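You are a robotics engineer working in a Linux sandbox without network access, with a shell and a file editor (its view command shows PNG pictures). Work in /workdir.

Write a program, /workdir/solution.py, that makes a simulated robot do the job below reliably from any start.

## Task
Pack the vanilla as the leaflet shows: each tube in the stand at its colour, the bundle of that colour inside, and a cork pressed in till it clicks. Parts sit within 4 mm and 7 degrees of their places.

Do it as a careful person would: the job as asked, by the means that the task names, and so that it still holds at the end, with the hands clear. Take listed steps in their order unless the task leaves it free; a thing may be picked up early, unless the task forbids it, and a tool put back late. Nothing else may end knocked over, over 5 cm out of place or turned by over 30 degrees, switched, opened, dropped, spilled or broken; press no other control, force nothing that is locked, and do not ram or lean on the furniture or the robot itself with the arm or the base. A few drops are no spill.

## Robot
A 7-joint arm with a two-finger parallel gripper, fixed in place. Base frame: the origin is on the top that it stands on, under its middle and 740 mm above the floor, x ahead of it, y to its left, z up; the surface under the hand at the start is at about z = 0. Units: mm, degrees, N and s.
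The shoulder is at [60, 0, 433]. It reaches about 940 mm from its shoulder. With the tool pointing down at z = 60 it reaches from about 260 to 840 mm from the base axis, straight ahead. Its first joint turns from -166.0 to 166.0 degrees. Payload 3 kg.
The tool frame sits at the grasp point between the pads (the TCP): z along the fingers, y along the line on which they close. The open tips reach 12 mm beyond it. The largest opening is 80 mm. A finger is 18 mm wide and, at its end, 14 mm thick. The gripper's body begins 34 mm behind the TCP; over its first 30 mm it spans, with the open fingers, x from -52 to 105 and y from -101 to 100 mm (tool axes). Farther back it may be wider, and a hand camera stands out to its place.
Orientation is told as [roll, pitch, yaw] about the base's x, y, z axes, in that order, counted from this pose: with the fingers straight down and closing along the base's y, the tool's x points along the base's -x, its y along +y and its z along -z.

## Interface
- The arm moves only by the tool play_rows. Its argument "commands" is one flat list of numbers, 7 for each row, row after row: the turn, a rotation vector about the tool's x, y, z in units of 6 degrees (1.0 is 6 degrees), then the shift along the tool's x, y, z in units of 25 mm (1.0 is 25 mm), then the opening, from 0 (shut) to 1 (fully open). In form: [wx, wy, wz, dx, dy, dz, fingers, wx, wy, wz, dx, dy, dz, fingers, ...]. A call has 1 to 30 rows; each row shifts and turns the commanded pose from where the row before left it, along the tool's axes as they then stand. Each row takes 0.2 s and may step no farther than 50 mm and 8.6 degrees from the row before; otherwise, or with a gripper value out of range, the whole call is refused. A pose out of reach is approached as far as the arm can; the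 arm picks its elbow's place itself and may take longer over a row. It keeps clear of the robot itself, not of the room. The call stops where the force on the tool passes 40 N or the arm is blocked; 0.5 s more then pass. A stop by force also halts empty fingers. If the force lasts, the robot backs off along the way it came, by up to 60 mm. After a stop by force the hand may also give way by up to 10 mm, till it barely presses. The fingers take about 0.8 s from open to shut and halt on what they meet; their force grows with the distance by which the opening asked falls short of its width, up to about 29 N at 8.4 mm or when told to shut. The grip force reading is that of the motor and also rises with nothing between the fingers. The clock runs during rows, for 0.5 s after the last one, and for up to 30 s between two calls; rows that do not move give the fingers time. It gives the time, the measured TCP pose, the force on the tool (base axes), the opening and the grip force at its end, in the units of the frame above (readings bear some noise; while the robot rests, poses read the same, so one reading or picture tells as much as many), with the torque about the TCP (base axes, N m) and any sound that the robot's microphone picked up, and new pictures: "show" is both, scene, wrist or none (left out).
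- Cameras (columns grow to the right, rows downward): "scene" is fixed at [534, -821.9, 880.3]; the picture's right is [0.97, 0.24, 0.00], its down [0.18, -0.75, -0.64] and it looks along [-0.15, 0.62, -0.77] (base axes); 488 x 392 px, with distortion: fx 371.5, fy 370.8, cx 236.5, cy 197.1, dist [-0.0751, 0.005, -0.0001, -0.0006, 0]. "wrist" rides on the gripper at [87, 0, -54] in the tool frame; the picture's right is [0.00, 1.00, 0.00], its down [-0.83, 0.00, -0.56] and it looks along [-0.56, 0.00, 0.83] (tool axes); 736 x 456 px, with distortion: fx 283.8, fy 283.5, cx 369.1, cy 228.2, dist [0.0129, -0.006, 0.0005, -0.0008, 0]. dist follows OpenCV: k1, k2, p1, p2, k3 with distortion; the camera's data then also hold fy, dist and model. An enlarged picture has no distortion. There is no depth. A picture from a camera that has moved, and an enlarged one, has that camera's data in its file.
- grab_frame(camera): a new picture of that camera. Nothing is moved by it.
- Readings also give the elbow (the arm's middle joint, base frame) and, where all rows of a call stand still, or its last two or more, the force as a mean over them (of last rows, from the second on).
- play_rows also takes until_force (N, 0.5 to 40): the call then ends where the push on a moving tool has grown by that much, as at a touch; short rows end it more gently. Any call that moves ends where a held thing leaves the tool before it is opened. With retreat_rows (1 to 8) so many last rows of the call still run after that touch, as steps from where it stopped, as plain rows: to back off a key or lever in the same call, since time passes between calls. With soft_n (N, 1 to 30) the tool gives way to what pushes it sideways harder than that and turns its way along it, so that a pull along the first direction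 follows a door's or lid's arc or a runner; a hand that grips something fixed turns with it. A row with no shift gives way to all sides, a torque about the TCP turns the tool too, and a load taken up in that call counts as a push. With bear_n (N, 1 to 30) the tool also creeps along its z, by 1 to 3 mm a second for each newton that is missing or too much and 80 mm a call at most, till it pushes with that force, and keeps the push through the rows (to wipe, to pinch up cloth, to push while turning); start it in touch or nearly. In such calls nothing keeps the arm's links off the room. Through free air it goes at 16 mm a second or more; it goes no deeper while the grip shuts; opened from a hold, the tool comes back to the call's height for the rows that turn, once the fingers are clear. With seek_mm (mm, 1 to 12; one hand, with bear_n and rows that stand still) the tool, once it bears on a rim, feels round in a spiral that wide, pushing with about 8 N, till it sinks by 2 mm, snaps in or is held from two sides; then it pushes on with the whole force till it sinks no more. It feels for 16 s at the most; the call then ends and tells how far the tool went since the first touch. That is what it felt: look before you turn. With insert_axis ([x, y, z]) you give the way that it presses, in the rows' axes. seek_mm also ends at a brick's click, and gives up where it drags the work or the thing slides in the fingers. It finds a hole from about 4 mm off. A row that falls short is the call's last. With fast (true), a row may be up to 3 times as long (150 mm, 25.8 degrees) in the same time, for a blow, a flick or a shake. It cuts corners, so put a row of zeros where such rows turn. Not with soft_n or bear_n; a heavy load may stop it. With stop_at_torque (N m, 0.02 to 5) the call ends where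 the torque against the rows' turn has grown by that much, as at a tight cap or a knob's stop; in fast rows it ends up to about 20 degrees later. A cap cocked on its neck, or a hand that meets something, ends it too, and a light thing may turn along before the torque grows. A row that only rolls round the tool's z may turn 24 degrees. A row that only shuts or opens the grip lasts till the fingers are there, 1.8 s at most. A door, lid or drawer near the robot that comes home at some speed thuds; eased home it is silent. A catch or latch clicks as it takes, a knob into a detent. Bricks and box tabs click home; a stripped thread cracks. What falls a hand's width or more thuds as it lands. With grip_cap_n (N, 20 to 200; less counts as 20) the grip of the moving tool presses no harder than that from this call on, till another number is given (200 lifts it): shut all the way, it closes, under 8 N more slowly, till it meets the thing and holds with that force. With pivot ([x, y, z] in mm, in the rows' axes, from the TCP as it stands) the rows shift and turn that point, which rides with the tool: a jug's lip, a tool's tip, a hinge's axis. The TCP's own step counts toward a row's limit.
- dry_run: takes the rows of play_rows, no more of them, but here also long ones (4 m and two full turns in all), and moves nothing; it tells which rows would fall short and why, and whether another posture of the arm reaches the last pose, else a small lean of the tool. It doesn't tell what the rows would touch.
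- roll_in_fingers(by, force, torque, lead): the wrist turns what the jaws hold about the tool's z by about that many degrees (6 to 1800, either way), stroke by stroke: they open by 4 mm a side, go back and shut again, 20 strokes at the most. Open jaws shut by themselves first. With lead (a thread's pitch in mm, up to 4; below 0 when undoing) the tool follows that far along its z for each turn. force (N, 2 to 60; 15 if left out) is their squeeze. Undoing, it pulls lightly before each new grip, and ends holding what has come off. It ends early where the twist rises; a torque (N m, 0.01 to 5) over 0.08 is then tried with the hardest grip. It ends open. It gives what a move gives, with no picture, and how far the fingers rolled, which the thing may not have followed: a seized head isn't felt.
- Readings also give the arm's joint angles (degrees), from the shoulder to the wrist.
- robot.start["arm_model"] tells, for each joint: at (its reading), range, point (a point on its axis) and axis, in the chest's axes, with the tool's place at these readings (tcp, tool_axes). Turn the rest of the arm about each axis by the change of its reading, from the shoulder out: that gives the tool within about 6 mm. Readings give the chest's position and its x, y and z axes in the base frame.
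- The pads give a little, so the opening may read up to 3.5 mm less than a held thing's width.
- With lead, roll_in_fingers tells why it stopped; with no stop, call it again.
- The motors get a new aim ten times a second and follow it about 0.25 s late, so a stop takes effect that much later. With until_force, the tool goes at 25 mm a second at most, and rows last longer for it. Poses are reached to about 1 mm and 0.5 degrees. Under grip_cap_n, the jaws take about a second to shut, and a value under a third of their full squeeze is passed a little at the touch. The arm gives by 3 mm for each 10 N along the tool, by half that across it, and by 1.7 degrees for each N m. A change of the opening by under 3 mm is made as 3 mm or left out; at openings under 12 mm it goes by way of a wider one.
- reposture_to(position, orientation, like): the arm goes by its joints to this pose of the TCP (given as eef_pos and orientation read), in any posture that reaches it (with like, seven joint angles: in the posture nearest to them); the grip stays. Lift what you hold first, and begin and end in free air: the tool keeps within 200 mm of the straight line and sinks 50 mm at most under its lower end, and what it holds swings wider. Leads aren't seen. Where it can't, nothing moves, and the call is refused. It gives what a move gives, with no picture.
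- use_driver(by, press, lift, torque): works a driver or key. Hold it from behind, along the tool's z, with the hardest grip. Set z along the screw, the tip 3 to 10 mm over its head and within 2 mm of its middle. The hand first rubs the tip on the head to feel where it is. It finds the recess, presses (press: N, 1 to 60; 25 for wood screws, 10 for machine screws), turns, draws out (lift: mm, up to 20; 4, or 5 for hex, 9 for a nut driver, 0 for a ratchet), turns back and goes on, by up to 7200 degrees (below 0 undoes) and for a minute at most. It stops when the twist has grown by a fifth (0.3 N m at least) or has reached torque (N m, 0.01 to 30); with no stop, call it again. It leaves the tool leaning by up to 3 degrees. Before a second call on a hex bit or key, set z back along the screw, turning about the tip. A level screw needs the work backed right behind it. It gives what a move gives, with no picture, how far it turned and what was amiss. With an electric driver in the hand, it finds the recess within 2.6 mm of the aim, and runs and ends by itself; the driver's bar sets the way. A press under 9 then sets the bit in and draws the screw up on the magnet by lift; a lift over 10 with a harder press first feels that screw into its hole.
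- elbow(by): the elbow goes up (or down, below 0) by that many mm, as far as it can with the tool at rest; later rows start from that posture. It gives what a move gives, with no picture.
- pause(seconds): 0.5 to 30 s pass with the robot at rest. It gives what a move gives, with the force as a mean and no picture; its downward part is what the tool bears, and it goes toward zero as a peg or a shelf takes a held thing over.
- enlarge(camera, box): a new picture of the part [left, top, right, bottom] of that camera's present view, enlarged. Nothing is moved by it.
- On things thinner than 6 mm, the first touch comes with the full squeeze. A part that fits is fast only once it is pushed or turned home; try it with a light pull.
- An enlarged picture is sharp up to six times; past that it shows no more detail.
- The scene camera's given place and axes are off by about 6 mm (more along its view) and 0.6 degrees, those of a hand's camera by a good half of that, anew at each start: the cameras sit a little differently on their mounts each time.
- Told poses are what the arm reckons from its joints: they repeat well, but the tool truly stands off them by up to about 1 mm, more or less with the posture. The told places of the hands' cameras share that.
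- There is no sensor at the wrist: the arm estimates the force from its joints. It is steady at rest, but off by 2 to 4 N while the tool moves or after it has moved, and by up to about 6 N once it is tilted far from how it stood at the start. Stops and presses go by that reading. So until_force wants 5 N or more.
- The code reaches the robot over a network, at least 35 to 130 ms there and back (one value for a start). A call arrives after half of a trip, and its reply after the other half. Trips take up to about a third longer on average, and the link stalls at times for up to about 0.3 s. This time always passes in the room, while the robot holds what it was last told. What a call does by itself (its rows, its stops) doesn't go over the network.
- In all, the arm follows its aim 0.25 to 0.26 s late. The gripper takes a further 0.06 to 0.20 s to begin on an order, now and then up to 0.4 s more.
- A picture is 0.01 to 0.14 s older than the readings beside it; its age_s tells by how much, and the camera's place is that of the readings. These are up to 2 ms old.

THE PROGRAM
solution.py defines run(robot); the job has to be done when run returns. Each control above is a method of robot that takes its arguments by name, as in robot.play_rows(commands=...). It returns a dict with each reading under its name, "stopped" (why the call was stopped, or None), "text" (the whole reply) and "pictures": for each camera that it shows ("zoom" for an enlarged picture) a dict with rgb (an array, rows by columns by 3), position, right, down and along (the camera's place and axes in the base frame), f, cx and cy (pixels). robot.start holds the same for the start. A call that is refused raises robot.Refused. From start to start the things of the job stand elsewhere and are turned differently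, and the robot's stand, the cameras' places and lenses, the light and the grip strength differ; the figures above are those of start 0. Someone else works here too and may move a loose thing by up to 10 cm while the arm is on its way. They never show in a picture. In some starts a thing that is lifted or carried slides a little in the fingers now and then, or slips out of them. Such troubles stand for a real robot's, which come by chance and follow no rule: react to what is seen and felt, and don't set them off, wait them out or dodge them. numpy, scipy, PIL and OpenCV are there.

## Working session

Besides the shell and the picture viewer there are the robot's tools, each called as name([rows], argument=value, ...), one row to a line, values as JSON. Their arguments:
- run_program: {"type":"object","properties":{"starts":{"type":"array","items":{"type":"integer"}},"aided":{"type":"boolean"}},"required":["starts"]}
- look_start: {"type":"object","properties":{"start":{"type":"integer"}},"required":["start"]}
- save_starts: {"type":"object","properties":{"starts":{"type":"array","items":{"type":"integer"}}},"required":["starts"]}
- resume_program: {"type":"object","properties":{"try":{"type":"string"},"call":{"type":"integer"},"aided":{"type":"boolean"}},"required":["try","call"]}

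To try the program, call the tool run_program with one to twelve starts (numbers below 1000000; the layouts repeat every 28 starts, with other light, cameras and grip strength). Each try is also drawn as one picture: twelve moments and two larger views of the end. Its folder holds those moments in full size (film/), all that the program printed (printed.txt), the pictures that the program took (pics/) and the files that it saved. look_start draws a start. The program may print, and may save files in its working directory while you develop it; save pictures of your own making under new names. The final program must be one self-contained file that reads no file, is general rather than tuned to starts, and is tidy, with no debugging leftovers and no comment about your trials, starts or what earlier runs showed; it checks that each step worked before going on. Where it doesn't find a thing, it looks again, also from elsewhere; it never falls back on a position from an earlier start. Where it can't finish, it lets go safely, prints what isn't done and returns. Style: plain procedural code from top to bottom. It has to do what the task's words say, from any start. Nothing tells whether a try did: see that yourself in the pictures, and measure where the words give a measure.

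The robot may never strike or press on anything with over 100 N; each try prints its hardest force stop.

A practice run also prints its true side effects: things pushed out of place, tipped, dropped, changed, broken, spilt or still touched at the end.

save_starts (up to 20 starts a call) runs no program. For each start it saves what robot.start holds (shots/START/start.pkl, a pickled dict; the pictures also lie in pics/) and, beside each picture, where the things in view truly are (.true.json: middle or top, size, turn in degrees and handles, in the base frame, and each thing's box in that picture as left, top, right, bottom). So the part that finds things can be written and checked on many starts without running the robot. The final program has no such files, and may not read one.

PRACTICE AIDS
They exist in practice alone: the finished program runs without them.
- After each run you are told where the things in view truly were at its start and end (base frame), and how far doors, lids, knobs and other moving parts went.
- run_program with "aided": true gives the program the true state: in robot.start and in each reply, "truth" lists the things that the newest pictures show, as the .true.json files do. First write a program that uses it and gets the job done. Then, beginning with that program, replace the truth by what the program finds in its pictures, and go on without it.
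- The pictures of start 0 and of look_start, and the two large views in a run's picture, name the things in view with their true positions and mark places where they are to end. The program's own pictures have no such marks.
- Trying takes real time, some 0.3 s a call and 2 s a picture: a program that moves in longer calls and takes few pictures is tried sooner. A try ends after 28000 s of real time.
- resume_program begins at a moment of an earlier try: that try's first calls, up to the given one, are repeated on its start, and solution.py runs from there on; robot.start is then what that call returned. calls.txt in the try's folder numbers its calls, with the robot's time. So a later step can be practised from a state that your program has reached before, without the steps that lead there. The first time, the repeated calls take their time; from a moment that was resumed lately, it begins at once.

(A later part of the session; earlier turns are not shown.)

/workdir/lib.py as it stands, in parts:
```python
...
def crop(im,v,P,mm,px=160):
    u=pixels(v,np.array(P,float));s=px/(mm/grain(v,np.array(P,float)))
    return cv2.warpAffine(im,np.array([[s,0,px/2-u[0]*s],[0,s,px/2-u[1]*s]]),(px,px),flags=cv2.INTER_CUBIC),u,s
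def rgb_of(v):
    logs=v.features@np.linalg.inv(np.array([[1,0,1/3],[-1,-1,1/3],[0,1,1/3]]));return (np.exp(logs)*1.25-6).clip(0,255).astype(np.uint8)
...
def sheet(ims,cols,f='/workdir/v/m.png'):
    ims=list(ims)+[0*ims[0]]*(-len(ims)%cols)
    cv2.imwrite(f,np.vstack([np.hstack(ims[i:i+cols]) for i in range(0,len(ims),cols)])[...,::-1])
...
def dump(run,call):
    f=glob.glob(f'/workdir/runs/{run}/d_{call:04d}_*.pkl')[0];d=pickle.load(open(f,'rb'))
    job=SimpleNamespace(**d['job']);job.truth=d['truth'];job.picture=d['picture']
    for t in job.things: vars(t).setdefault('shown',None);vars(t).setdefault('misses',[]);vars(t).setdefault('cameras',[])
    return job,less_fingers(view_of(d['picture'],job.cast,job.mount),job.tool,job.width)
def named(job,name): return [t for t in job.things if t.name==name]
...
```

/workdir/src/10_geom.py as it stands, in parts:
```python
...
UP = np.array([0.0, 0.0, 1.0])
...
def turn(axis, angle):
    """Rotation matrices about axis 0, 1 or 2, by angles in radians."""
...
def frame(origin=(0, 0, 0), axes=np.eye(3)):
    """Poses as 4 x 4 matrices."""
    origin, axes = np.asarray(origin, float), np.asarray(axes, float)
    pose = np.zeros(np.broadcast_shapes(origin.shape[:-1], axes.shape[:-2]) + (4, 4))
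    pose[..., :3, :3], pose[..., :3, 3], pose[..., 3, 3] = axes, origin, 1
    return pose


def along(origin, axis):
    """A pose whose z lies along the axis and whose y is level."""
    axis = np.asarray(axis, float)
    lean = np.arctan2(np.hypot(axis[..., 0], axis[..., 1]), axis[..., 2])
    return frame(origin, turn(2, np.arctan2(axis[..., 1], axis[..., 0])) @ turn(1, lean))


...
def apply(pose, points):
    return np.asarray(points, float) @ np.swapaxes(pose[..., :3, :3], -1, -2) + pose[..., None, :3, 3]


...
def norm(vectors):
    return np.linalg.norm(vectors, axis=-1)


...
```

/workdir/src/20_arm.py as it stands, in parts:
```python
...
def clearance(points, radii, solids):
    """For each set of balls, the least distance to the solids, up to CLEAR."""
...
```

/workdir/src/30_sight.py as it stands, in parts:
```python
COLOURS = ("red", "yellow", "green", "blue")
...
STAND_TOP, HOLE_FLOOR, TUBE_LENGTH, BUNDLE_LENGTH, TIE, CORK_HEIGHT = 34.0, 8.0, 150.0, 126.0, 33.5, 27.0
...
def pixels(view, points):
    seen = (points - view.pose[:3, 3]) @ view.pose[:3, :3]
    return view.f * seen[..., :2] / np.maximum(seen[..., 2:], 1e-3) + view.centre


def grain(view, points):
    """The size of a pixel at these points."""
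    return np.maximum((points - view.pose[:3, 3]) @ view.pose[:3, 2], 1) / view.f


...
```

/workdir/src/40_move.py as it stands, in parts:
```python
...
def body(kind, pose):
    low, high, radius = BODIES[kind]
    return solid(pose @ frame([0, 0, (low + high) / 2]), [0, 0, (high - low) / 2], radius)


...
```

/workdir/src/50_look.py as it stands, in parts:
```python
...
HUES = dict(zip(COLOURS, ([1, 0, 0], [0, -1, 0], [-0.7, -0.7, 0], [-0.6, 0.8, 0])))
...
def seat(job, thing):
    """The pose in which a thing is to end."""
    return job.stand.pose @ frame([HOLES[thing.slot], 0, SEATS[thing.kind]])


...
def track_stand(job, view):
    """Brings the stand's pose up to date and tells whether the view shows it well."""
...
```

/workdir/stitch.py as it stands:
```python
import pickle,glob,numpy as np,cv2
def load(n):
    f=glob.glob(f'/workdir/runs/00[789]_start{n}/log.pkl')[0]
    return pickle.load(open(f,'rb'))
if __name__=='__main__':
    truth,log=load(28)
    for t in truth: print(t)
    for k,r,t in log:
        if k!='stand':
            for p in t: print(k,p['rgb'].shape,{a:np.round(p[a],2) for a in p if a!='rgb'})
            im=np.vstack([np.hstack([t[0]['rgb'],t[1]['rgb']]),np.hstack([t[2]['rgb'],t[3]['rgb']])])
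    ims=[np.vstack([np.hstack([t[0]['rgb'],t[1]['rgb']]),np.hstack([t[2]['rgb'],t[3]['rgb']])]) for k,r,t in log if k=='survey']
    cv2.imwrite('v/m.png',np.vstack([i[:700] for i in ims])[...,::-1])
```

run_program(starts=[73,40,45,48,49,54,55], aided=true)

```text
start 73: the program ran to its end; ended at 1227 s after 781 calls; force stops 0; side effects: none; picture: runs/026_start73/film.png
truly, at the start (base frame, mm): vanilla stand middle [444.0, -86.0, 17.0], turned 49.0 degrees; red label tube middle [490.0, 121.0, 75.0], turned -20.0 degrees; red tied vanilla bundle middle [673.0, -270.0, 22.0], turned -61.0 degrees; yellow label tube middle [256.0, 72.0, 75.0], turned 118.0 degrees; yellow tied vanilla bundle middle [622.0, -179.0, 22.0], turned -61.0 degrees; green label tube middle [303.0, -56.0, 75.0], turned -93.0 degrees; green tied vanilla bundle middle [698.0, -315.0, 22.0], turned -61.0 degrees; blue label tube middle [288.0, 140.0, 75.0], turned 169.0 degrees; blue tied vanilla bundle middle [647.0, -224.0, 22.0], turned -61.0 degrees; cork stopper middle [747.0, -144.0, 13.0], turned -166.0 degrees; cork stopper middle [587.0, -363.0, 13.0], turned 77.0 degrees; cork stopper middle [516.0, -169.0, 13.0], turned -36.0 degrees; cork stopper middle [764.0, -362.0, 13.0], turned -53.0 degrees; vanilla leaflet middle [697.0, 141.0, 133.0], turned -45.0 degrees
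truly, at the end (base frame, mm): vanilla stand middle [444.0, -86.0, 17.0], turned 49.0 degrees; red label tube middle [378.0, -161.0, 83.0], turned -68.0 degrees; red tied vanilla bundle middle [379.0, -160.0, 77.0], turned -151.0 degrees; yellow label tube middle [422.0, -111.0, 83.0], turned 142.0 degrees; yellow tied vanilla bundle middle [425.0, -109.0, 77.0], turned 55.0 degrees; green label tube middle [466.0, -61.0, 83.0], turned 63.0 degrees; green tied vanilla bundle middle [467.0, -62.0, 77.0], turned 66.0 degrees; blue label tube middle [510.0, -12.0, 83.0], turned -59.0 degrees; blue tied vanilla bundle middle [509.0, -12.0, 77.0], turned -175.0 degrees; cork stopper middle [379.0, -161.0, 159.0], turned -178.0 degrees; cork stopper middle [466.0, -61.0, 159.0], turned 87.0 degrees; cork stopper middle [422.0, -111.0, 159.0], turned -20.0 degrees; cork stopper middle [510.0, -12.0, 159.0], turned -30.0 degrees; drying rest middle [660.0, -247.0, 7.0], turned -61.0 degrees; vanilla leaflet middle [697.0, 141.0, 133.0], turned -45.0 degrees
drop yellow bundle [430.0, -115.0, 365.0]
Setback: the yellow bundle slipped out of the fingers.
Setback: the yellow bundle is nowhere to be seen.
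drop cork [423.0, -111.0, 213.0]
Setback: the cork slipped out of the fingers.
Setback: a move was refused: it found no way there; nothing moved.
Setback: the cork is nowhere to be seen.
drop cork [466.0, -61.0, 188.0]
Setback: the cork slipped out of the fingers.
Setback: the cork is nowhere to be seen.
All four tubes are in the stand, filled and corked.
clock 1226.9 calls 774 pictures 130 MB 439

start 40: the program ran to its end; ended at 1078 s after 669 calls; force stops 0; side effects: none; picture: runs/026_start40/film.png
truly, at the start (base frame, mm): vanilla stand middle [328.0, -218.0, 17.0], turned 88.0 degrees; red label tube middle [459.0, 55.0, 75.0], turned -23.0 degrees; red tied vanilla bundle middle [352.0, -544.0, 22.0], turned -64.0 degrees; yellow label tube middle [273.0, 48.0, 75.0], turned -144.0 degrees; yellow tied vanilla bundle middle [307.0, -451.0, 22.0], turned -64.0 degrees; green label tube middle [223.0, -56.0, 75.0], turned -84.0 degrees; green tied vanilla bundle middle [375.0, -591.0, 22.0], turned -64.0 degrees; blue label tube middle [384.0, 134.0, 75.0], turned 151.0 degrees; blue tied vanilla bundle middle [330.0, -498.0, 22.0], turned -64.0 degrees; cork stopper middle [200.0, -335.0, 13.0], turned 68.0 degrees; cork stopper middle [110.0, -558.0, 13.0], turned -89.0 degrees; cork stopper middle [111.0, -223.0, 13.0], turned 78.0 degrees; cork stopper middle [114.0, -712.0, 13.0], turned 97.0 degrees; drying rest middle [341.0, -521.0, 7.0], turned -64.0 degrees
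truly, at the end (base frame, mm): vanilla stand middle [329.0, -218.0, 17.0], turned 88.0 degrees; red label tube middle [325.0, -317.0, 83.0], turned -82.0 degrees; red tied vanilla bundle middle [325.0, -317.0, 77.0], turned -173.0 degrees; yellow label tube middle [328.0, -251.0, 83.0], turned -35.0 degrees; yellow tied vanilla bundle middle [327.0, -249.0, 77.0], turned -175.0 degrees; green label tube middle [330.0, -186.0, 83.0], turned -85.0 degrees; green tied vanilla bundle middle [329.0, -187.0, 77.0], turned -162.0 degrees; blue label tube middle [333.0, -119.0, 83.0], turned 79.0 degrees; blue tied vanilla bundle middle [333.0, -118.0, 77.0], turned 177.0 degrees; cork stopper middle [325.0, -317.0, 159.0], turned 96.0 degrees; cork stopper middle [328.0, -251.0, 159.0], turned -53.0 degrees; cork stopper middle [333.0, -119.0, 159.0], turned -179.0 degrees; cork stopper middle [330.0, -186.0, 159.0], turned 154.0 degrees; vanilla leaflet middle [581.0, -352.0, 133.0], turned -85.0 degrees; drying rest middle [341.0, -521.0, 7.0], turned -64.0 degrees
drop green bundle [393.0, -530.0, 162.0]
Setback: the green bundle slipped out of the fingers.
Setback: the green bundle had to be freed first.
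Setback: the green bundle had to be freed first.
Setback: the green bundle had to be freed first.
Setback: the green bundle is nowhere to be seen.
drop cork [372.0, -541.0, 300.0]
Setback: the cork slipped out of the fingers.
All four tubes are in the stand, filled and corked.
clock 1078.0 calls 665 pictures 99 MB 440

start 45: the program ran to its end; ended at 1107 s after 691 calls; force stops 0; side effects: none; picture: runs/026_start45/film.png
truly, at the start (base frame, mm): vanilla stand middle [444.0, -86.0, 17.0], turned 49.0 degrees; red label tube middle [490.0, 121.0, 75.0], turned -20.0 degrees; red tied vanilla bundle middle [673.0, -270.0, 22.0], turned -61.0 degrees; yellow label tube middle [256.0, 72.0, 75.0], turned 118.0 degrees; yellow tied vanilla bundle middle [622.0, -179.0, 22.0], turned -61.0 degrees; green label tube middle [303.0, -56.0, 75.0], turned -93.0 degrees; green tied vanilla bundle middle [698.0, -315.0, 22.0], turned -61.0 degrees; blue label tube middle [288.0, 140.0, 75.0], turned 169.0 degrees; blue tied vanilla bundle middle [647.0, -224.0, 22.0], turned -61.0 degrees; cork stopper middle [747.0, -144.0, 13.0], turned -166.0 degrees; cork stopper middle [587.0, -363.0, 13.0], turned 77.0 degrees; cork stopper middle [516.0, -169.0, 13.0], turned -36.0 degrees; cork stopper middle [764.0, -362.0, 13.0], turned -53.0 degrees; vanilla leaflet middle [697.0, 141.0, 133.0], turned -45.0 degrees
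truly, at the end (base frame, mm): vanilla stand middle [444.0, -86.0, 17.0], turned 49.0 degrees; red label tube middle [379.0, -160.0, 83.0], turned -55.0 degrees; red tied vanilla bundle middle [381.0, -160.0, 77.0], turned 54.0 degrees; yellow label tube middle [423.0, -111.0, 83.0], turned 178.0 degrees; yellow tied vanilla bundle middle [424.0, -110.0, 77.0], turned 41.0 degrees; green label tube middle [466.0, -61.0, 83.0], turned 177.0 degrees; green tied vanilla bundle middle [468.0, -62.0, 77.0], turned 66.0 degrees; blue label tube middle [510.0, -11.0, 83.0], turned -119.0 degrees; blue tied vanilla bundle middle [510.0, -12.0, 77.0], turned -139.0 degrees; cork stopper middle [379.0, -160.0, 159.0], turned -179.0 degrees; cork stopper middle [466.0, -61.0, 159.0], turned 115.0 degrees; cork stopper middle [423.0, -111.0, 159.0], turned 2.0 degrees; cork stopper middle [510.0, -11.0, 159.0], turned -29.0 degrees; drying rest middle [660.0, -247.0, 7.0], turned -61.0 degrees; vanilla leaflet middle [698.0, 141.0, 133.0], turned -45.0 degrees
drop green tube [462.0, 171.0, 225.0]
Setback: the green tube slipped out of the fingers.
drop yellow bundle [577.0, -166.0, 174.0]
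Setback: the yellow bundle slipped out of the fingers.
drop cork [465.0, -62.0, 213.0]
Setback: the cork slipped out of the fingers.
Setback: a move was refused: it found no way there; nothing moved.
Setback: the cork is nowhere to be seen.
All four tubes are in the stand, filled and corked.
clock 1106.8 calls 687 pictures 110 MB 440

start 48: the program ran to its end; ended at 1073 s after 647 calls; force stops 0; side effects: none; picture: runs/026_start48/film.png
truly, at the start (base frame, mm): vanilla stand middle [300.0, 255.0, 17.0], turned -81.0 degrees; red label tube middle [133.0, 364.0, 75.0], turned 69.0 degrees; red tied vanilla bundle middle [709.0, 343.0, 22.0], turned 1.0 degrees; yellow label tube middle [58.0, 338.0, 75.0], turned 116.0 degrees; yellow tied vanilla bundle middle [605.0, 341.0, 22.0], turned 1.0 degrees; green label tube middle [168.0, 215.0, 75.0], turned 25.0 degrees; green tied vanilla bundle middle [761.0, 344.0, 22.0], turned 1.0 degrees; blue label tube middle [-14.0, 445.0, 75.0], turned -29.0 degrees; blue tied vanilla bundle middle [657.0, 342.0, 22.0], turned 1.0 degrees; cork stopper middle [536.0, -1.0, 13.0], turned -137.0 degrees; cork stopper middle [643.0, 440.0, 13.0], turned 87.0 degrees; cork stopper middle [436.0, 321.0, 13.0], turned -87.0 degrees; cork stopper middle [646.0, 192.0, 13.0], turned 112.0 degrees; vanilla leaflet middle [348.0, 588.0, 133.0], turned -1.0 degrees; drying rest middle [683.0, 343.0, 7.0], turned 1.0 degrees
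truly, at the end (base frame, mm): vanilla stand middle [300.0, 255.0, 17.0], turned -81.0 degrees; red label tube middle [285.0, 353.0, 83.0], turned 50.0 degrees; red tied vanilla bundle middle [285.0, 356.0, 77.0], turned -75.0 degrees; yellow label tube middle [295.0, 287.0, 83.0], turned 92.0 degrees; yellow tied vanilla bundle middle [293.0, 288.0, 77.0], turned -77.0 degrees; green label tube middle [304.0, 222.0, 83.0], turned 84.0 degrees; green tied vanilla bundle middle [304.0, 222.0, 77.0], turned -78.0 degrees; blue label tube middle [314.0, 157.0, 83.0], turned -174.0 degrees; blue tied vanilla bundle middle [311.0, 157.0, 77.0], turned -90.0 degrees; cork stopper middle [304.0, 222.0, 159.0], turned -89.0 degrees; cork stopper middle [314.0, 157.0, 159.0], turned -129.0 degrees; cork stopper middle [285.0, 353.0, 159.0], turned 85.0 degrees; cork stopper middle [295.0, 287.0, 159.0], turned 136.0 degrees
drop red tube [285.0, 350.0, 192.0]
Setback: the red tube slipped out of the fingers.
drop cork [517.0, 249.0, 352.0]
Setback: the cork slipped out of the fingers.
drop cork [304.0, 221.0, 213.0]
Setback: the cork slipped out of the fingers.
Setback: the cork is nowhere to be seen.
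All four tubes are in the stand, filled and corked.
clock 1072.7 calls 647 pictures 95 MB 440

start 49: the program ran to its end; ended at 682 s after 453 calls; force stops 0; side effects: none; picture: runs/026_start49/film.png
truly, at the start (base frame, mm): vanilla stand middle [402.0, 345.0, 17.0], turned 52.0 degrees; red label tube middle [166.0, 384.0, 75.0], turned 51.0 degrees; red tied vanilla bundle middle [668.0, 326.0, 22.0], turned -4.0 degrees; yellow label tube middle [62.0, 361.0, 75.0], turned -8.0 degrees; yellow tied vanilla bundle middle [564.0, 333.0, 22.0], turned -4.0 degrees; green label tube middle [228.0, 346.0, 75.0], turned -148.0 degrees; green tied vanilla bundle middle [720.0, 323.0, 22.0], turned -4.0 degrees; blue label tube middle [123.0, 258.0, 75.0], turned -136.0 degrees; blue tied vanilla bundle middle [616.0, 330.0, 22.0], turned -4.0 degrees; cork stopper middle [671.0, 209.0, 13.0], turned 146.0 degrees; cork stopper middle [248.0, 195.0, 13.0], turned 6.0 degrees; cork stopper middle [621.0, 108.0, 13.0], turned 160.0 degrees; cork stopper middle [671.0, 491.0, 13.0], turned 103.0 degrees; drying rest middle [642.0, 328.0, 7.0], turned -4.0 degrees; vanilla leaflet middle [338.0, 594.0, 133.0], turned 1.0 degrees
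truly, at the end (base frame, mm): vanilla stand middle [402.0, 345.0, 17.0], turned 52.0 degrees; red label tube middle [341.0, 268.0, 83.0], turned 16.0 degrees; red tied vanilla bundle middle [341.0, 267.0, 77.0], turned 78.0 degrees; yellow label tube middle [382.0, 320.0, 83.0], turned -54.0 degrees; yellow tied vanilla bundle middle [382.0, 318.0, 77.0], turned -89.0 degrees; green label tube middle [423.0, 371.0, 83.0], turned -136.0 degrees; green tied vanilla bundle middle [422.0, 371.0, 77.0], turned -90.0 degrees; blue label tube middle [463.0, 423.0, 83.0], turned -16.0 degrees; blue tied vanilla bundle middle [463.0, 423.0, 77.0], turned -114.0 degrees; cork stopper middle [423.0, 371.0, 159.0], turned 172.0 degrees; cork stopper middle [341.0, 268.0, 159.0], turned 90.0 degrees; cork stopper middle [382.0, 320.0, 159.0], turned 31.0 degrees; cork stopper middle [463.0, 423.0, 159.0], turned 92.0 degrees; vanilla leaflet middle [338.0, 594.0, 133.0], turned 1.0 degrees; drying rest middle [642.0, 328.0, 7.0], turned -4.0 degrees
drop cork [623.0, 108.0, 245.0]
Setback: the cork slipped out of the fingers.
All four tubes are in the stand, filled and corked.
clock 682.1 calls 452 pictures 65 MB 440

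start 54: the program ran to its end; ended at 750 s after 472 calls; force stops 0; side effects: none; picture: runs/026_start54/film.png
truly, at the start (base frame, mm): vanilla stand middle [450.0, 136.0, 17.0], turned 10.0 degrees; red label tube middle [359.0, 251.0, 75.0], turned -135.0 degrees; red tied vanilla bundle middle [741.0, 239.0, 22.0], turned -4.0 degrees; yellow label tube middle [167.0, 285.0, 75.0], turned 108.0 degrees; yellow tied vanilla bundle middle [637.0, 246.0, 22.0], turned -4.0 degrees; green label tube middle [277.0, 308.0, 75.0], turned -67.0 degrees; green tied vanilla bundle middle [793.0, 236.0, 22.0], turned -4.0 degrees; blue label tube middle [133.0, 351.0, 75.0], turned -88.0 degrees; blue tied vanilla bundle middle [689.0, 243.0, 22.0], turned -4.0 degrees; cork stopper middle [662.0, -33.0, 13.0], turned -51.0 degrees; cork stopper middle [466.0, 261.0, 13.0], turned 128.0 degrees; cork stopper middle [622.0, 31.0, 13.0], turned 18.0 degrees; cork stopper middle [708.0, 381.0, 13.0], turned -159.0 degrees; vanilla leaflet middle [450.0, 489.0, 133.0], turned 0.0 degrees; drying rest middle [715.0, 241.0, 7.0], turned -4.0 degrees
truly, at the end (base frame, mm): vanilla stand middle [450.0, 136.0, 17.0], turned 10.0 degrees; red label tube middle [352.0, 118.0, 83.0], turned -170.0 degrees; red tied vanilla bundle middle [354.0, 119.0, 77.0], turned -102.0 degrees; yellow label tube middle [418.0, 129.0, 83.0], turned -60.0 degrees; yellow tied vanilla bundle middle [417.0, 131.0, 77.0], turned 78.0 degrees; green label tube middle [482.0, 143.0, 83.0], turned -103.0 degrees; green tied vanilla bundle middle [483.0, 141.0, 77.0], turned 66.0 degrees; blue label tube middle [548.0, 153.0, 83.0], turned -160.0 degrees; blue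 tied vanilla bundle middle [547.0, 153.0, 77.0], turned -114.0 degrees; cork stopper middle [482.0, 143.0, 159.0], turned -27.0 degrees; cork stopper middle [352.0, 118.0, 159.0], turned 129.0 degrees; cork stopper middle [418.0, 129.0, 159.0], turned 47.0 degrees; cork stopper middle [755.0, 234.0, 16.0], turned 161.0 degrees; drying rest middle [715.0, 241.0, 7.0], turned -4.0 degrees; vanilla leaflet middle [450.0, 489.0, 133.0], turned 0.0 degrees
drop red tube [359.0, 252.0, 189.0]
Setback: the red tube slipped out of the fingers.
drop green bundle [611.0, 31.0, 438.0]
Setback: the green bundle slipped out of the fingers.
drop cork [648.0, 282.0, 229.0]
Setback: the cork slipped out of the fingers.
Setback: the hand can't get at the cork.
Not done: the cork at blue.
clock 749.9 calls 471 pictures 72 MB 440

start 55: the program ran to its end; ended at 965 s after 597 calls; force stops 0; side effects: none; picture: runs/026_start55/film.png
truly, at the start (base frame, mm): vanilla stand middle [348.0, 292.0, 17.0], turned -8.0 degrees; red label tube middle [183.0, 446.0, 75.0], turned -17.0 degrees; red tied vanilla bundle middle [648.0, 282.0, 22.0], turned -7.0 degrees; yellow label tube middle [103.0, 328.0, 75.0], turned 63.0 degrees; yellow tied vanilla bundle middle [545.0, 294.0, 22.0], turned -7.0 degrees; green label tube middle [286.0, 174.0, 75.0], turned 112.0 degrees; green tied vanilla bundle middle [700.0, 276.0, 22.0], turned -7.0 degrees; blue label tube middle [30.0, 426.0, 75.0], turned 110.0 degrees; blue tied vanilla bundle middle [596.0, 288.0, 22.0], turned -7.0 degrees; cork stopper middle [832.0, 161.0, 13.0], turned 55.0 degrees; cork stopper middle [448.0, 405.0, 13.0], turned 81.0 degrees; cork stopper middle [350.0, 134.0, 13.0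], turned 56.0 degrees; cork stopper middle [632.0, 159.0, 13.0], turned -130.0 degrees
truly, at the end (base frame, mm): vanilla stand middle [348.0, 292.0, 17.0], turned -8.0 degrees; red label tube middle [250.0, 307.0, 83.0], turned -29.0 degrees; red tied vanilla bundle middle [250.0, 307.0, 77.0], turned 126.0 degrees; yellow label tube middle [316.0, 297.0, 83.0], turned 15.0 degrees; yellow tied vanilla bundle middle [316.0, 297.0, 77.0], turned 114.0 degrees; green label tube middle [382.0, 288.0, 83.0], turned -104.0 degrees; green tied vanilla bundle middle [382.0, 287.0, 77.0], turned -91.0 degrees; blue label tube middle [446.0, 278.0, 83.0], turned 50.0 degrees; blue tied vanilla bundle middle [448.0, 279.0, 77.0], turned 102.0 degrees; cork stopper middle [250.0, 307.0, 159.0], turned -161.0 degrees; cork stopper middle [446.0, 278.0, 159.0], turned 82.0 degrees; cork stopper middle [382.0, 288.0, 159.0], turned 23.0 degrees; cork stopper middle [316.0, 297.0, 159.0], turned -94.0 degrees; drying rest middle [622.0, 285.0, 7.0], turned -7.0 degrees
drop yellow bundle [549.0, 327.0, 169.0]
Setback: the yellow bundle slipped out of the fingers.
drop cork [383.0, 287.0, 213.0]
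Setback: the cork slipped out of the fingers.
Setback: a move was refused: it found no way there; nothing moved.
Setback: the cork is nowhere to be seen.
All four tubes are in the stand, filled and corked.
clock 965.0 calls 591 pictures 94 MB 440
```

```bash
cd /workdir && cat tr.sh && grep -n "TEST DROP" runs/026_start40/trace.txt runs/026_start54/trace.txt && W=200 ./tr.sh 026_start54 440 480 '.' | tail -50
```

```text
#!/bin/bash
# tr.sh run from to [pattern]
awk -v a=$2 -v b=$3 '{match($0,/c[0-9]+\]/); n=substr($0,RSTART+1,RLENGTH-2)+0; if(n>=a&&n<=b) print}' /workdir/runs/$1/trace.txt | grep -E "${4:-.}" | sed -E 's/^\[ *[0-9.]+ c([0-9]+)\] +/\1 /; s/stand@\[[^]]*\];? ?//; s/\.0([],])/\1/g; s/ \([0-9.]+s\)$//; s/; the commanded pose[^h]*(has|he )?.*heard/ heard/; s/, /,/g' | cut -c1-${W:-210}
runs/026_start40/trace.txt:228:[ 386.4 c241]           !TEST DROP green bundle [392.7, -530.0, 161.9]
runs/026_start40/trace.txt:545:[ 945.9 c575]           !TEST DROP cork [371.6, -540.6, 299.8]
runs/026_start54/trace.txt:31:[  85.2 c53]         !TEST DROP red tube [359.1, 251.7, 188.8]
runs/026_start54/trace.txt:249:[ 392.4 c238]           !TEST DROP green bundle [611.0, 31.0, 438.3]
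runs/026_start54/trace.txt:464:[ 695.3 c436]           !TEST DROP cork [648.4, 281.6, 228.7]
440 travel  True qerr 2.2 tool [702,187,317] w 0.0
441 snap  tool [702,187,317] z [-0.05,0.09,-0.99]
441 notice  orange@[956,520,36]
446 travel  True qerr 1.1 tool [554,336,318] w 0.0
447 snap  tool [554,336,318] z [0.09,-0.05,-0.99]
447 notice 
449 travel  True qerr 0.3 tool [526,323,318] w 0.0
450 snap  tool [526,323,318] z [0.07,-0.07,-0.99]
450 notice  orange@[937,502,36]
453 travel  True qerr 0.3 tool [797,274,317] w 0.0
454 snap  tool [797,274,317] z [0.1,-0.03,-0.99]
454 notice  orange@[944,505,36] e[-5.8,-5.3,1]
457 travel  True qerr 2.6 tool [755,399,318] w 0.0
458 snap  tool [755,399,318] z [0.07,0.07,-0.99]
458 notice  orange@[943,505,36] e[-7.4,-5,1]
461 travel  True qerr 1.8 tool [508,11,318] w 0.0
462 snap  tool [508,11,318] z [0.09,-0.05,-0.99]
462 notice 
465 travel  True qerr 0.4 tool [225,323,317] w 0.0
466 snap  tool [225,323,317] z [0.08,-0.08,-0.99]
466 notice  cork@[754,233,16]t65
466 inspect cork
469 travel  True qerr 0.5 tool [734,270,184] w 0.0
470 snap  tool [734,270,184] z [0.07,-0.12,-0.99]
470 notice  cork@[754,233,16]t65
470 plan_move cork None
470 clear_way cork
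470 plan_move cork None
470 push cork
471 set_fingers  0 -> 0.0
471 take cork RAISED LookupError("the hand can't get at the cork")
471 end pictures 72 cpu 143
```

View /workdir/runs/026_start54/film.png

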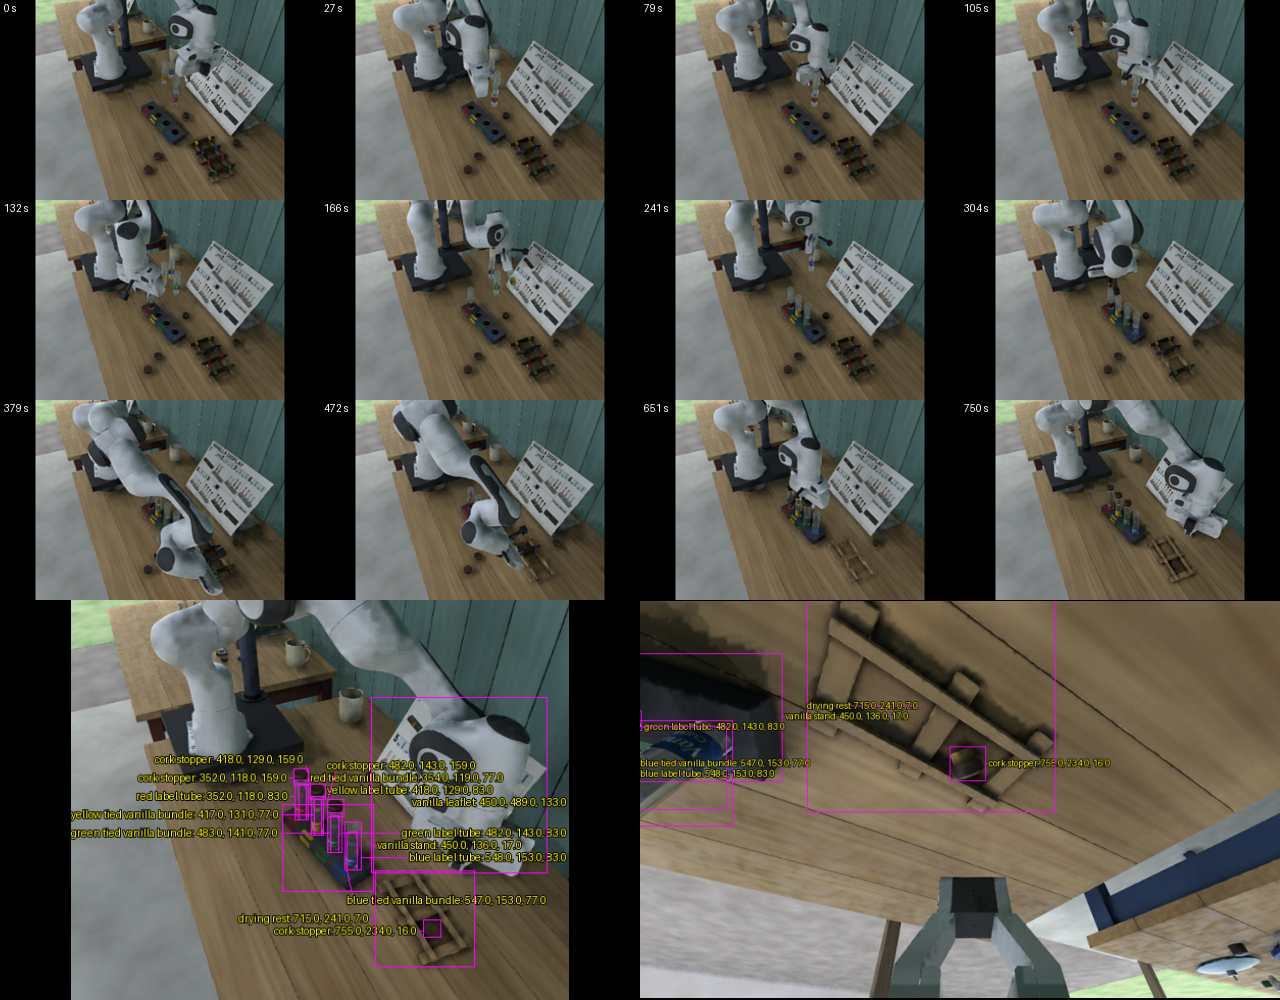

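```bash
cd /workdir && W=190 ./tr.sh 026_start40 241 470 'push|notice .*green bundle|glide|RAISED|lies_home|shows_seated|plan_move|confirm|!' | head -70; cat lib.py | head -60; cat tpush.py
```

```text
241 !TEST DROP green bundle [392.7,-530,161.9]
241 travel  RAISED RuntimeError('the green bundle slipped out of the fingers')
241 hover green bundle RAISED RuntimeError('the green bundle slipped out of the fingers')
241 put green bundle RAISED RuntimeError('the green bundle slipped out of the fingers')
242 glide  True to [392.7,-530,211.9] off [0.1,0.4,-0.2] push 1.3 w 0.0
246 notice  blue bundle@[328,-498,22]; cork@[199,-336,14]; cork@[108,-558,13]; cork@[112,-712,13] e[-2,-0.3,0.5]; green bundle@[447,-487,9]; orange@[603,-735,36]
249 notice  blue bundle@[328,-498,22]; green bundle@[447,-488,9]
249 plan_move green bundle None
249 plan_move green bundle None
249 push green bundle
254 glide  True to [481.2,-551.3,22.3] off [-0.2,-0.2,-0.3] push -0.1 w 0.0
255 glide  True to [432.3,-515.6,22] off [-0.7,0.5,0] push -0.2 w 0.0
256 glide  True to [436,-518.4,67] off [0.1,0.3,0.1] push -0.7 w 0.0
256 take green bundle RAISED RuntimeError('the green bundle had to be freed first')
257 glide  True to [436.1,-518.1,117.1] off [0.1,0.6,0.1] push -0.5 w 0.0
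263 notice  blue bundle@[328,-498,22]; cork@[199,-336,14]; green bundle@[445,-454,9]
263 plan_move green bundle None
263 plan_move green bundle None
263 push green bundle
271 glide  True to [473.8,-440.7,20.3] off [-0.1,0.1,0.7] push 0.4 w 0.0
272 glide  True to [435,-394.1,21] off [1.3,-0.4,0.2] push 0.8 w 0.0
273 glide  True to [439.8,-398.7,66.2] off [-0.4,-0.4,0.6] push 0.0 w 0.0
273 take green bundle RAISED RuntimeError('the green bundle had to be freed first')
274 glide  True to [439.4,-399.1,116.8] off [-0.5,-0.3,-0.5] push -0.6 w 0.0
278 notice  blue bundle@[329,-498,22]; green bundle@[420,-442,9]
278 plan_move green bundle None
278 plan_move green bundle None
278 push green bundle
283 glide  True to [429.7,-361.3,16] off [0.2,0.1,0.2] push -0.2 w 0.0
284 glide  True to [418,-420.5,16.2] off [-0.3,0.8,0.3] push -1.4 w 0.0
285 glide  True to [418.8,-414.3,61.5] off [0.5,0.6,-0.4] push 0.9 w 0.0
285 take green bundle RAISED RuntimeError('the green bundle had to be freed first')
286 glide  True to [419.3,-413.7,111.1] off [-0.1,-0.8,0] push -1.1 w 0.0
291 notice  blue bundle@[329,-498,22]; cork@[199,-336,14]; green bundle@[411,-461,9]
291 plan_move green bundle cost 9.1 final True to [329,-185,77] up 1.0 grip [-8.5,0,34] lean [0,-75,0] open 28 q [-34,51,-25,103,-133,-20,-23]
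298 notice  blue bundle@[328,-497,22]; green bundle@[411,-460,9]
299 glide  True to [394.8,-420.1,49.4] off [-0.3,0.2,0.5] push -0.3 w 28.1
300 glide  True to [398,-428.1,17.5] off [0.2,0.1,-0.4] push -0.2 w 28.1
302 glide  True to [398.2,-428.1,77.2] off [-0.7,-0.3,0.3] push -0.9 w 17.8
302 !refused reposture_to [-32,53,-28,100,-132,-23,-23] -> [-42,37,-21,114,-84,6,-54] it found no way there; nothing moved
312 glide  True to [323.6,-191.7,260.1] off [-0.4,0.1,-0] push 0.3 w 17.8
313 glide  True to [323.6,-191.7,177] off [0.4,0,0.4] push 0.7 w 17.8
315 glide  True to [288.3,-231.6,191.6] off [-0.3,0.8,0.4] push 1.0 w 29.8
315 confirm green bundle
320 shows_seated green bundle False
327 shows_seated green bundle False
333 shows_seated green bundle False
445 take green bundle RAISED LookupError('the green bundle is nowhere to be seen')
445 lies_home green bundle
445 confirm green bundle
452 shows_seated green bundle False
459 shows_seated green bundle True
459 confirm green bundle
462 shows_seated green bundle True
466 plan_move blue bundle cost 6.1 final True to [332,-119,77] up 1.0 grip [-8.5,0,34] lean [0,-45,0] open 36 q [-109,56,31,107,23,43,48]
import glob,pickle,time,sys
for _f in sorted(glob.glob('/workdir/src/*.py')): exec(compile(open(_f).read(),_f,'exec'))
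from stitch import load
N=sorted(int(f.split('start')[1]) for f in glob.glob('/workdir/runs/00[78]_start*'))
SHOW=np.array([[255,0,0],[255,255,0],[0,200,0],[0,0,255],[140,0,140],[80,20,60],[0,0,0],[255,255,255],[255,140,0],[170,130,80],[90,110,120],[0,0,0],[0,0,0],[0,0,0],[0,0,0],[0,0,0],[0,0,0]],np.float32)
def tint_image(v): return np.einsum('kij,kc->ijc',np.nan_to_num(v.maps),SHOW).clip(0,255).astype(np.uint8)
def Thing(kind,colour=None,pose=None): return SimpleNamespace(kind=kind,colour=colour,pose=pose,held=False)
def layout(n):
    import os
    if not os.path.exists('/tmp/layouts.pkl'):
        import json
        A={k:{} for k in range(28)}
        def add(k,L):
            for t in L: A[k].setdefault((t['name'],tuple(t['centre'])),t)
        for k in range(28):
            for f in glob.glob(f'/workdir/shots/{k}/**/*.true.json',recursive=True):
                j=json.load(open(f));add(k,j if isinstance(j,list) else j.get('things',j.get('truth')))
        for m in N: add(m%28,load(m)[0])
        pickle.dump({k:list(v.values()) for k,v in A.items()},open('/tmp/layouts.pkl','wb'))
    return pickle.load(open('/tmp/layouts.pkl','rb'))[n%28]
def tool_of(r): return frame(r['eef_pos'],Rotation.from_euler('xyz',r['orientation'],degrees=True).as_matrix()@DOWN_AXES)
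def crop(im,v,P,mm,px=160):
    u=pixels(v,np.array(P,float));s=px/(mm/grain(v,np.array(P,float)))
    return cv2.warpAffine(im,np.array([[s,0,px/2-u[0]*s],[0,s,px/2-u[1]*s]]),(px,px),flags=cv2.INTER_CUBIC),u,s
def rgb_of(v):
    logs=v.features@np.linalg.inv(np.array([[1,0,1/3],[-1,-1,1/3],[0,1,1/3]]));return (np.exp(logs)*1.25-6).clip(0,255).astype(np.uint8)
def overlay(im,v,thing,mm=120,px=200,P=None):
    P=apply(thing.pose,[key_point(thing)])[0] if P is None else P
    c,u,s=crop(im,v,P,mm,px);pts,out,L,t=outline(thing,thing.pose[None],v.pose[:3,3])
    for p,l in zip((pixels(v,pts[0])-u)*s+px/2,L[0]):
        if l>.02: cv2.circle(c,tuple(int(a) for a in (p*8).clip(-9999,9999)),8,(0,255,255),-1,cv2.LINE_AA,3)
    return c
def sheet(ims,cols,f='/workdir/v/m.png'):
    ims=list(ims)+[0*ims[0]]*(-len(ims)%cols)
    cv2.imwrite(f,np.vstack([np.hstack(ims[i:i+cols]) for i in range(0,len(ims),cols)])[...,::-1])
def inview(v,P):
    u=pixels(v,np.array(P,float));return 0<u[0]<v.maps.shape[2] and 0<u[1]<v.maps.shape[1]
def dump(run,call):
    f=glob.glob(f'/workdir/runs/{run}/d_{call:04d}_*.pkl')[0];d=pickle.load(open(f,'rb'))
    job=SimpleNamespace(**d['job']);job.truth=d['truth'];job.picture=d['picture']
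    for t in job.things: vars(t).setdefault('shown',None);vars(t).setdefault('misses',[]);vars(t).setdefault('cameras',[])
    return job,less_fingers(view_of(d['picture'],job.cast,job.mount),job.tool,job.width)
def named(job,name): return [t for t in job.things if t.name==name]
def calls_of(run): return sorted(int(f.split('/')[-1][2:6]) for f in glob.glob(f'/workdir/runs/{run}/d_*.pkl'))
def fine_image(v): return (np.nan_to_num(np.stack([v.maps[-2],v.maps[-2]-v.maps[-3],v.maps[-3]],-1))*255).clip(0,255).astype(np.uint8)

def shots_of(run):
    import json
    from PIL import Image
    fs=sorted(glob.glob(f'/workdir/runs/{run}/pics/*_zoom.json'));T=[]
    for f in fs:
        j=json.load(open(f));j['rgb']=np.array(Image.open(f[:-4]+'png').convert('RGB'));T.append(j)
    return [stitched(T[k:k+4]) for k in range(0,len(T)-3,4)]
# offline: drop a thing at random near the stand; how many predicted pushes till it can be gripped?
import sys; sys.path.insert(0,'/workdir')
import lib,copy
from lib import *
from multiprocessing import Pool
def one(a):
    run,c,name,k=a;job,_=dump(run,c);rng=np.random.default_rng(k);t=[x for x in named(job,name) if not x.placed][0];t.bed=None;t.held=False
    for _ in range(200):
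        side=rng.choice([-1,1]);yaw=rng.normal(0,.15) if k%2 else rng.uniform(0,6.3)
        rest=RESTS[t.kind][1 if t.kind=='bundle' else 2]
        t.pose=job.stand.pose@frame([rng.uniform(-140,140),side*(48+abs(rng.normal(0,30))),0],turn(2,yaw))@rest
        s=filling(t.kind,t.pose)
        if clearance(s[:,:3],s[:,3],obstacles(job,t)[1:])>-1.4: break
    log=f"{run[9:]} {apply(np.linalg.inv(job.stand.pose),[t.pose[:3,3]])[0][:2].round()} yaw {np.degrees(yaw)%180:.0f}:";M=[]
    lib.set_fingers=lambda *a:0;lib.glide=lambda *a,**k:True
    lib.travel=lambda job,q:True
    old=lib.strokes
    def gen(job,t):
        for s in old(job,t): M.append(s);yield s
    lib.strokes=gen
    try:
      for n in range(7):
        if plan_move(job,t,False): return n,log+' grip'
        P=t.pose.copy();t0=time.time();M.clear()
        if not lib.push(job,t): return 9,log+f' STUCK {len(M)}'
        point,way=M[-1];ax=P[:3,2];s=(point-filling(t.kind,P)[:,:3].mean(0))@ax;e=np.sign(s)*(abs(s)>10)
        perp=way-(way@ax)*ax;a_=P[:3,3]+ax*50+way+(.7*e*.9-.55*abs(e))*perp;b_=P[:3,3]-ax*50+way+(-.7*e*.9-.55*abs(e))*perp
        t.pose=aligned(P,along((a_+b_)/2,(a_-b_)/norm(a_-b_)))
        log+=f" e{e:.0f}/{np.degrees(np.arccos(np.clip(way@ax/55,-1,1))):.0f}#{len(M)}({time.time()-t0:.0f}s)"
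      return 8,log+' ...'
    finally: lib.strokes=old
if __name__=='__main__':
    def last(run,name):
        for c in calls_of(run):
            d=pickle.load(open(glob.glob(f'runs/{run}/d_{c:04d}_*')[0],'rb'))['job']['things']
            if sum(t.placed for t in d)>=(5 if 'bundle' in name else 9): return c
    name=sys.argv[1];runs=['022_start73','022_start67','022_start68','022_start69','022_start70','022_start75','022_start76','021_start65']
    A=[(r,c,name,k+10*j) for j,r in enumerate(runs) for c in [last(r,name)] for k in range(int(sys.argv[2]))]
    with Pool(2) as p: R=p.map(one,A,1)
    print(np.bincount([r[0] for r in R]))
    for n,l in R:
        if n>1: print(l)
```

```bash
cd /workdir && export OMP_NUM_THREADS=1 OPENBLAS_NUM_THREADS=1 && cat > tseat.py <<'E'
from lib import *
ims=[]
for c in (320,327,333,452,459,462):
    job,v=dump('026_start40',c);t=named(job,'green bundle')[0];track_stand(job,v)
    pose=seat(job,t);towards=v.pose[:3,3]-pose[:3,3]
    front = along(pose[:3, 3], UP) @ frame(axes=turn(2, np.arctan2(towards[1], towards[0])))
    P=apply(front, [[8, y, TIE + z] for z in range(-20, 21, 2) for y in (-4, 0, 4)])
    u, w = pixels(v,P).T
    hue = ndimage.map_coordinates(v.features @ HUES[t.colour], [w, u], order=1, cval=np.nan).reshape(-1, 3).mean(1)
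    print(c,np.round(hue[6:15].max() - max(hue[:6].min(), hue[15:].min()),3),np.round(hue,2), grain(v,P[0]).round(2), np.degrees(np.arctan2(norm(towards[:2]),towards[2])).round())
    im,u0,s=crop(rgb_of(v),v,P[31],200,400)
    for p in (pixels(v,P[[1,31,61]])-u0)*s+200: cv2.circle(im,tuple(int(a) for a in p),2,(255,0,255),-1)
    ims.append(im)
sheet(ims,3)
E
timeout 200 python3 tseat.py
```

```text
320 0.069 [0.06 0.05 0.05 0.05 0.04 0.04 0.05 0.06 0.08 0.09 0.1  0.1  0.11 0.11
 0.09 0.07 0.06 0.05 0.05 0.04 0.04] 1.01 43.0
327 0.061 [0.05 0.05 0.04 0.03 0.03 0.03 0.03 0.03 0.03 0.05 0.07 0.09 0.1  0.1
 0.1  0.1  0.08 0.05 0.04 0.04 0.04] 0.78 22.0
333 0.055 [0.07 0.07 0.07 0.07 0.07 0.07 0.08 0.1  0.11 0.12 0.12 0.12 0.11 0.09
 0.06 0.05 0.05 0.04 0.04 0.04 0.05] 1.14 41.0
452 0.052 [0.06 0.06 0.06 0.06 0.06 0.06 0.08 0.09 0.1  0.1  0.11 0.11 0.09 0.07
 0.06 0.05 0.04 0.04 0.04 0.04 0.03] 1.0 42.0
459 0.184 [0.04 0.04 0.04 0.03 0.02 0.02 0.02 0.05 0.11 0.19 0.22 0.21 0.19 0.17
 0.15 0.09 0.05 0.05 0.04 0.04 0.04] 0.82 37.0
462 0.137 [0.04 0.04 0.03 0.03 0.03 0.04 0.04 0.05 0.09 0.13 0.16 0.17 0.17 0.15
 0.13 0.08 0.05 0.05 0.04 0.04 0.03] 0.94 39.0
```

View /workdir/v/m.png

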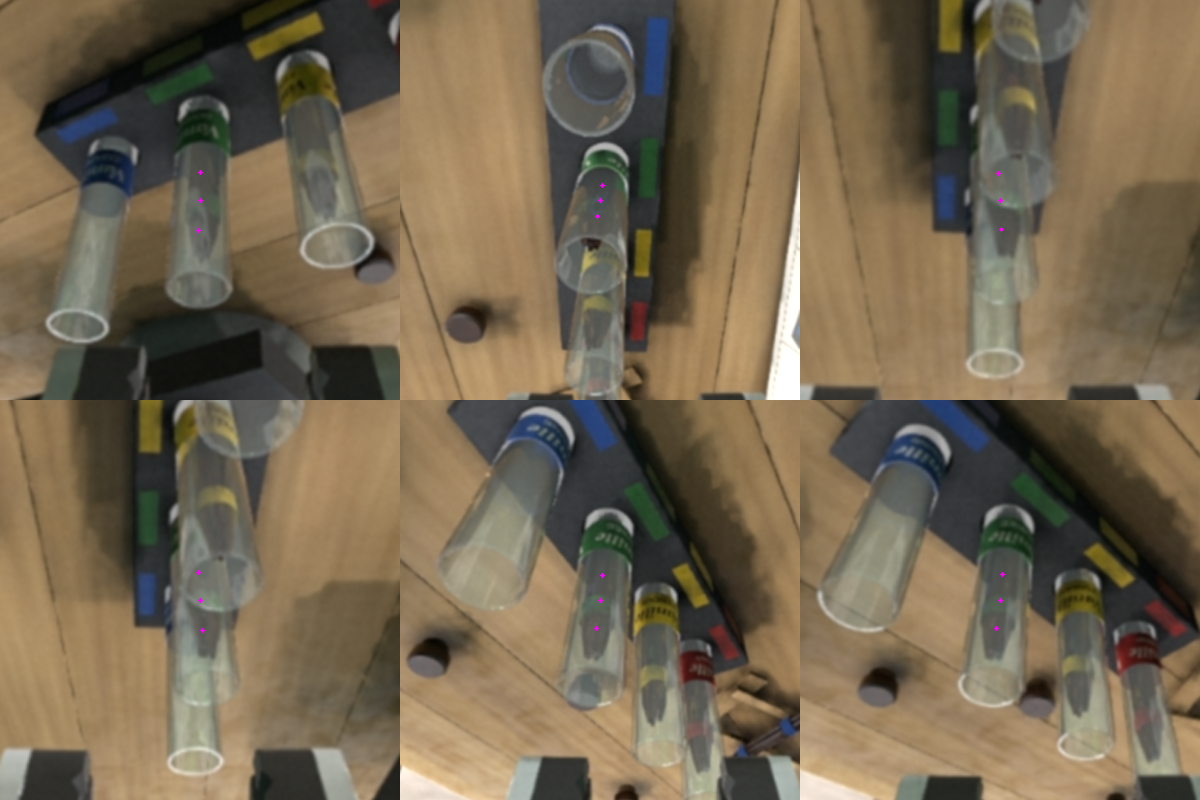

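```bash
cd /workdir && export OMP_NUM_THREADS=1 OPENBLAS_NUM_THREADS=1 && cat > tseat2.py <<'E'
from lib import *
import re
from multiprocessing import Pool
def one(run):
    out=[]
    try: L=open(f'runs/{run}/trace.txt').read()
    except: return out
    for m in re.finditer(r'c(\d+)\] +shows_seated (\w+ )?(\w+) (True|False)',L):
        c=int(m.group(1))
        if m.group(3)=='cork': continue
        try: job,v=dump(run,c)
        except Exception as e: continue
        track_stand(job,v)
        for col in COLOURS:
            tube,t=named(job,col+' tube')[0],named(job,col+' bundle')[0]
            if not tube.placed: continue
            pose=seat(job,t);towards=v.pose[:3,3]-pose[:3,3]
            true=[x for x in job.truth if col in x['name'] and 'bundle' in x['name']]
            inside=t.placed
            front = along(pose[:3, 3], UP) @ frame(axes=turn(2, np.arctan2(towards[1], towards[0])))
            P=apply(front, [[8, y, TIE + z] for z in range(-20, 21, 2) for y in (-4, 0, 4)])
            u, w = pixels(v,P).T
            hue = ndimage.map_coordinates(v.features @ HUES[t.colour], [w, u], order=1, cval=np.nan).reshape(-1, 3).mean(1)
            s=hue[6:15].max() - max(hue[:6].min(), hue[15:].min())
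            others=[body(o.kind,o.pose) for o in job.things if o.placed and o.slot!=col]
            free=clearance(np.linspace(P[31],v.pose[:3,3],80),0.,others)
            out.append((run,c,col,inside,(m.group(2) or '').strip()==col and m.group(3)=='bundle',s,free,np.degrees(np.arctan2(norm(towards[:2]),towards[2]-33))))
    return out
if __name__=='__main__':
    runs=[f.split('/')[-2] for f in sorted(glob.glob('runs/0[12]*/trace.txt')) if f>'runs/017']
    with Pool(2) as p: R=sum(p.map(one,runs,1),[])
    pickle.dump(R,open('/tmp/seat.pkl','wb'))
    for col in COLOURS:
        for label,f in (('empty',lambda r:not r[3]),('in,free',lambda r:r[3] and r[6]>4),('in,hidden',lambda r:r[3] and r[6]<=4),('in,asked',lambda r:r[4])):
            s=np.array([r[5] for r in R if r[2]==col and f(r) and np.isfinite(r[5])])
            if len(s): print(col,label,len(s),np.round(np.percentile(s,[0,2,10,50,90,98,100]),3))
E
timeout 560 python3 tseat2.py
```

```text
red empty 145 [-0.021 -0.008 -0.002  0.012  0.039  0.064  0.075]
red in,free 116 [-0.007  0.001  0.041  0.178  0.342  0.413  0.442]
red in,hidden 40 [0.003 0.019 0.045 0.113 0.272 0.368 0.444]
red in,asked 40 [0.062 0.069 0.077 0.197 0.331 0.386 0.444]
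yellow empty 149 [-0.024 -0.012 -0.008  0.018  0.054  0.074  0.099]
yellow in,free 93 [0.081 0.121 0.171 0.296 0.491 0.529 0.552]
yellow in,hidden 24 [0.098 0.103 0.121 0.301 0.346 0.41  0.419]
yellow in,asked 35 [0.122 0.132 0.159 0.307 0.474 0.5   0.517]
green empty 147 [-0.021 -0.008 -0.002  0.01   0.037  0.07   0.092]
green in,free 61 [0.06  0.06  0.1   0.212 0.329 0.367 0.379]
green in,hidden 23 [0.047 0.049 0.055 0.114 0.281 0.314 0.336]
green in,asked 42 [0.047 0.051 0.061 0.185 0.34  0.37  0.379]
blue empty 154 [-0.059 -0.042 -0.015  0.     0.055  0.091  0.137]
blue in,free 35 [0.039 0.072 0.115 0.251 0.334 0.367 0.367]
blue in,hidden 7 [0.027 0.028 0.031 0.041 0.066 0.069 0.07 ]
blue in,asked 42 [0.027 0.033 0.042 0.226 0.333 0.367 0.367]
```

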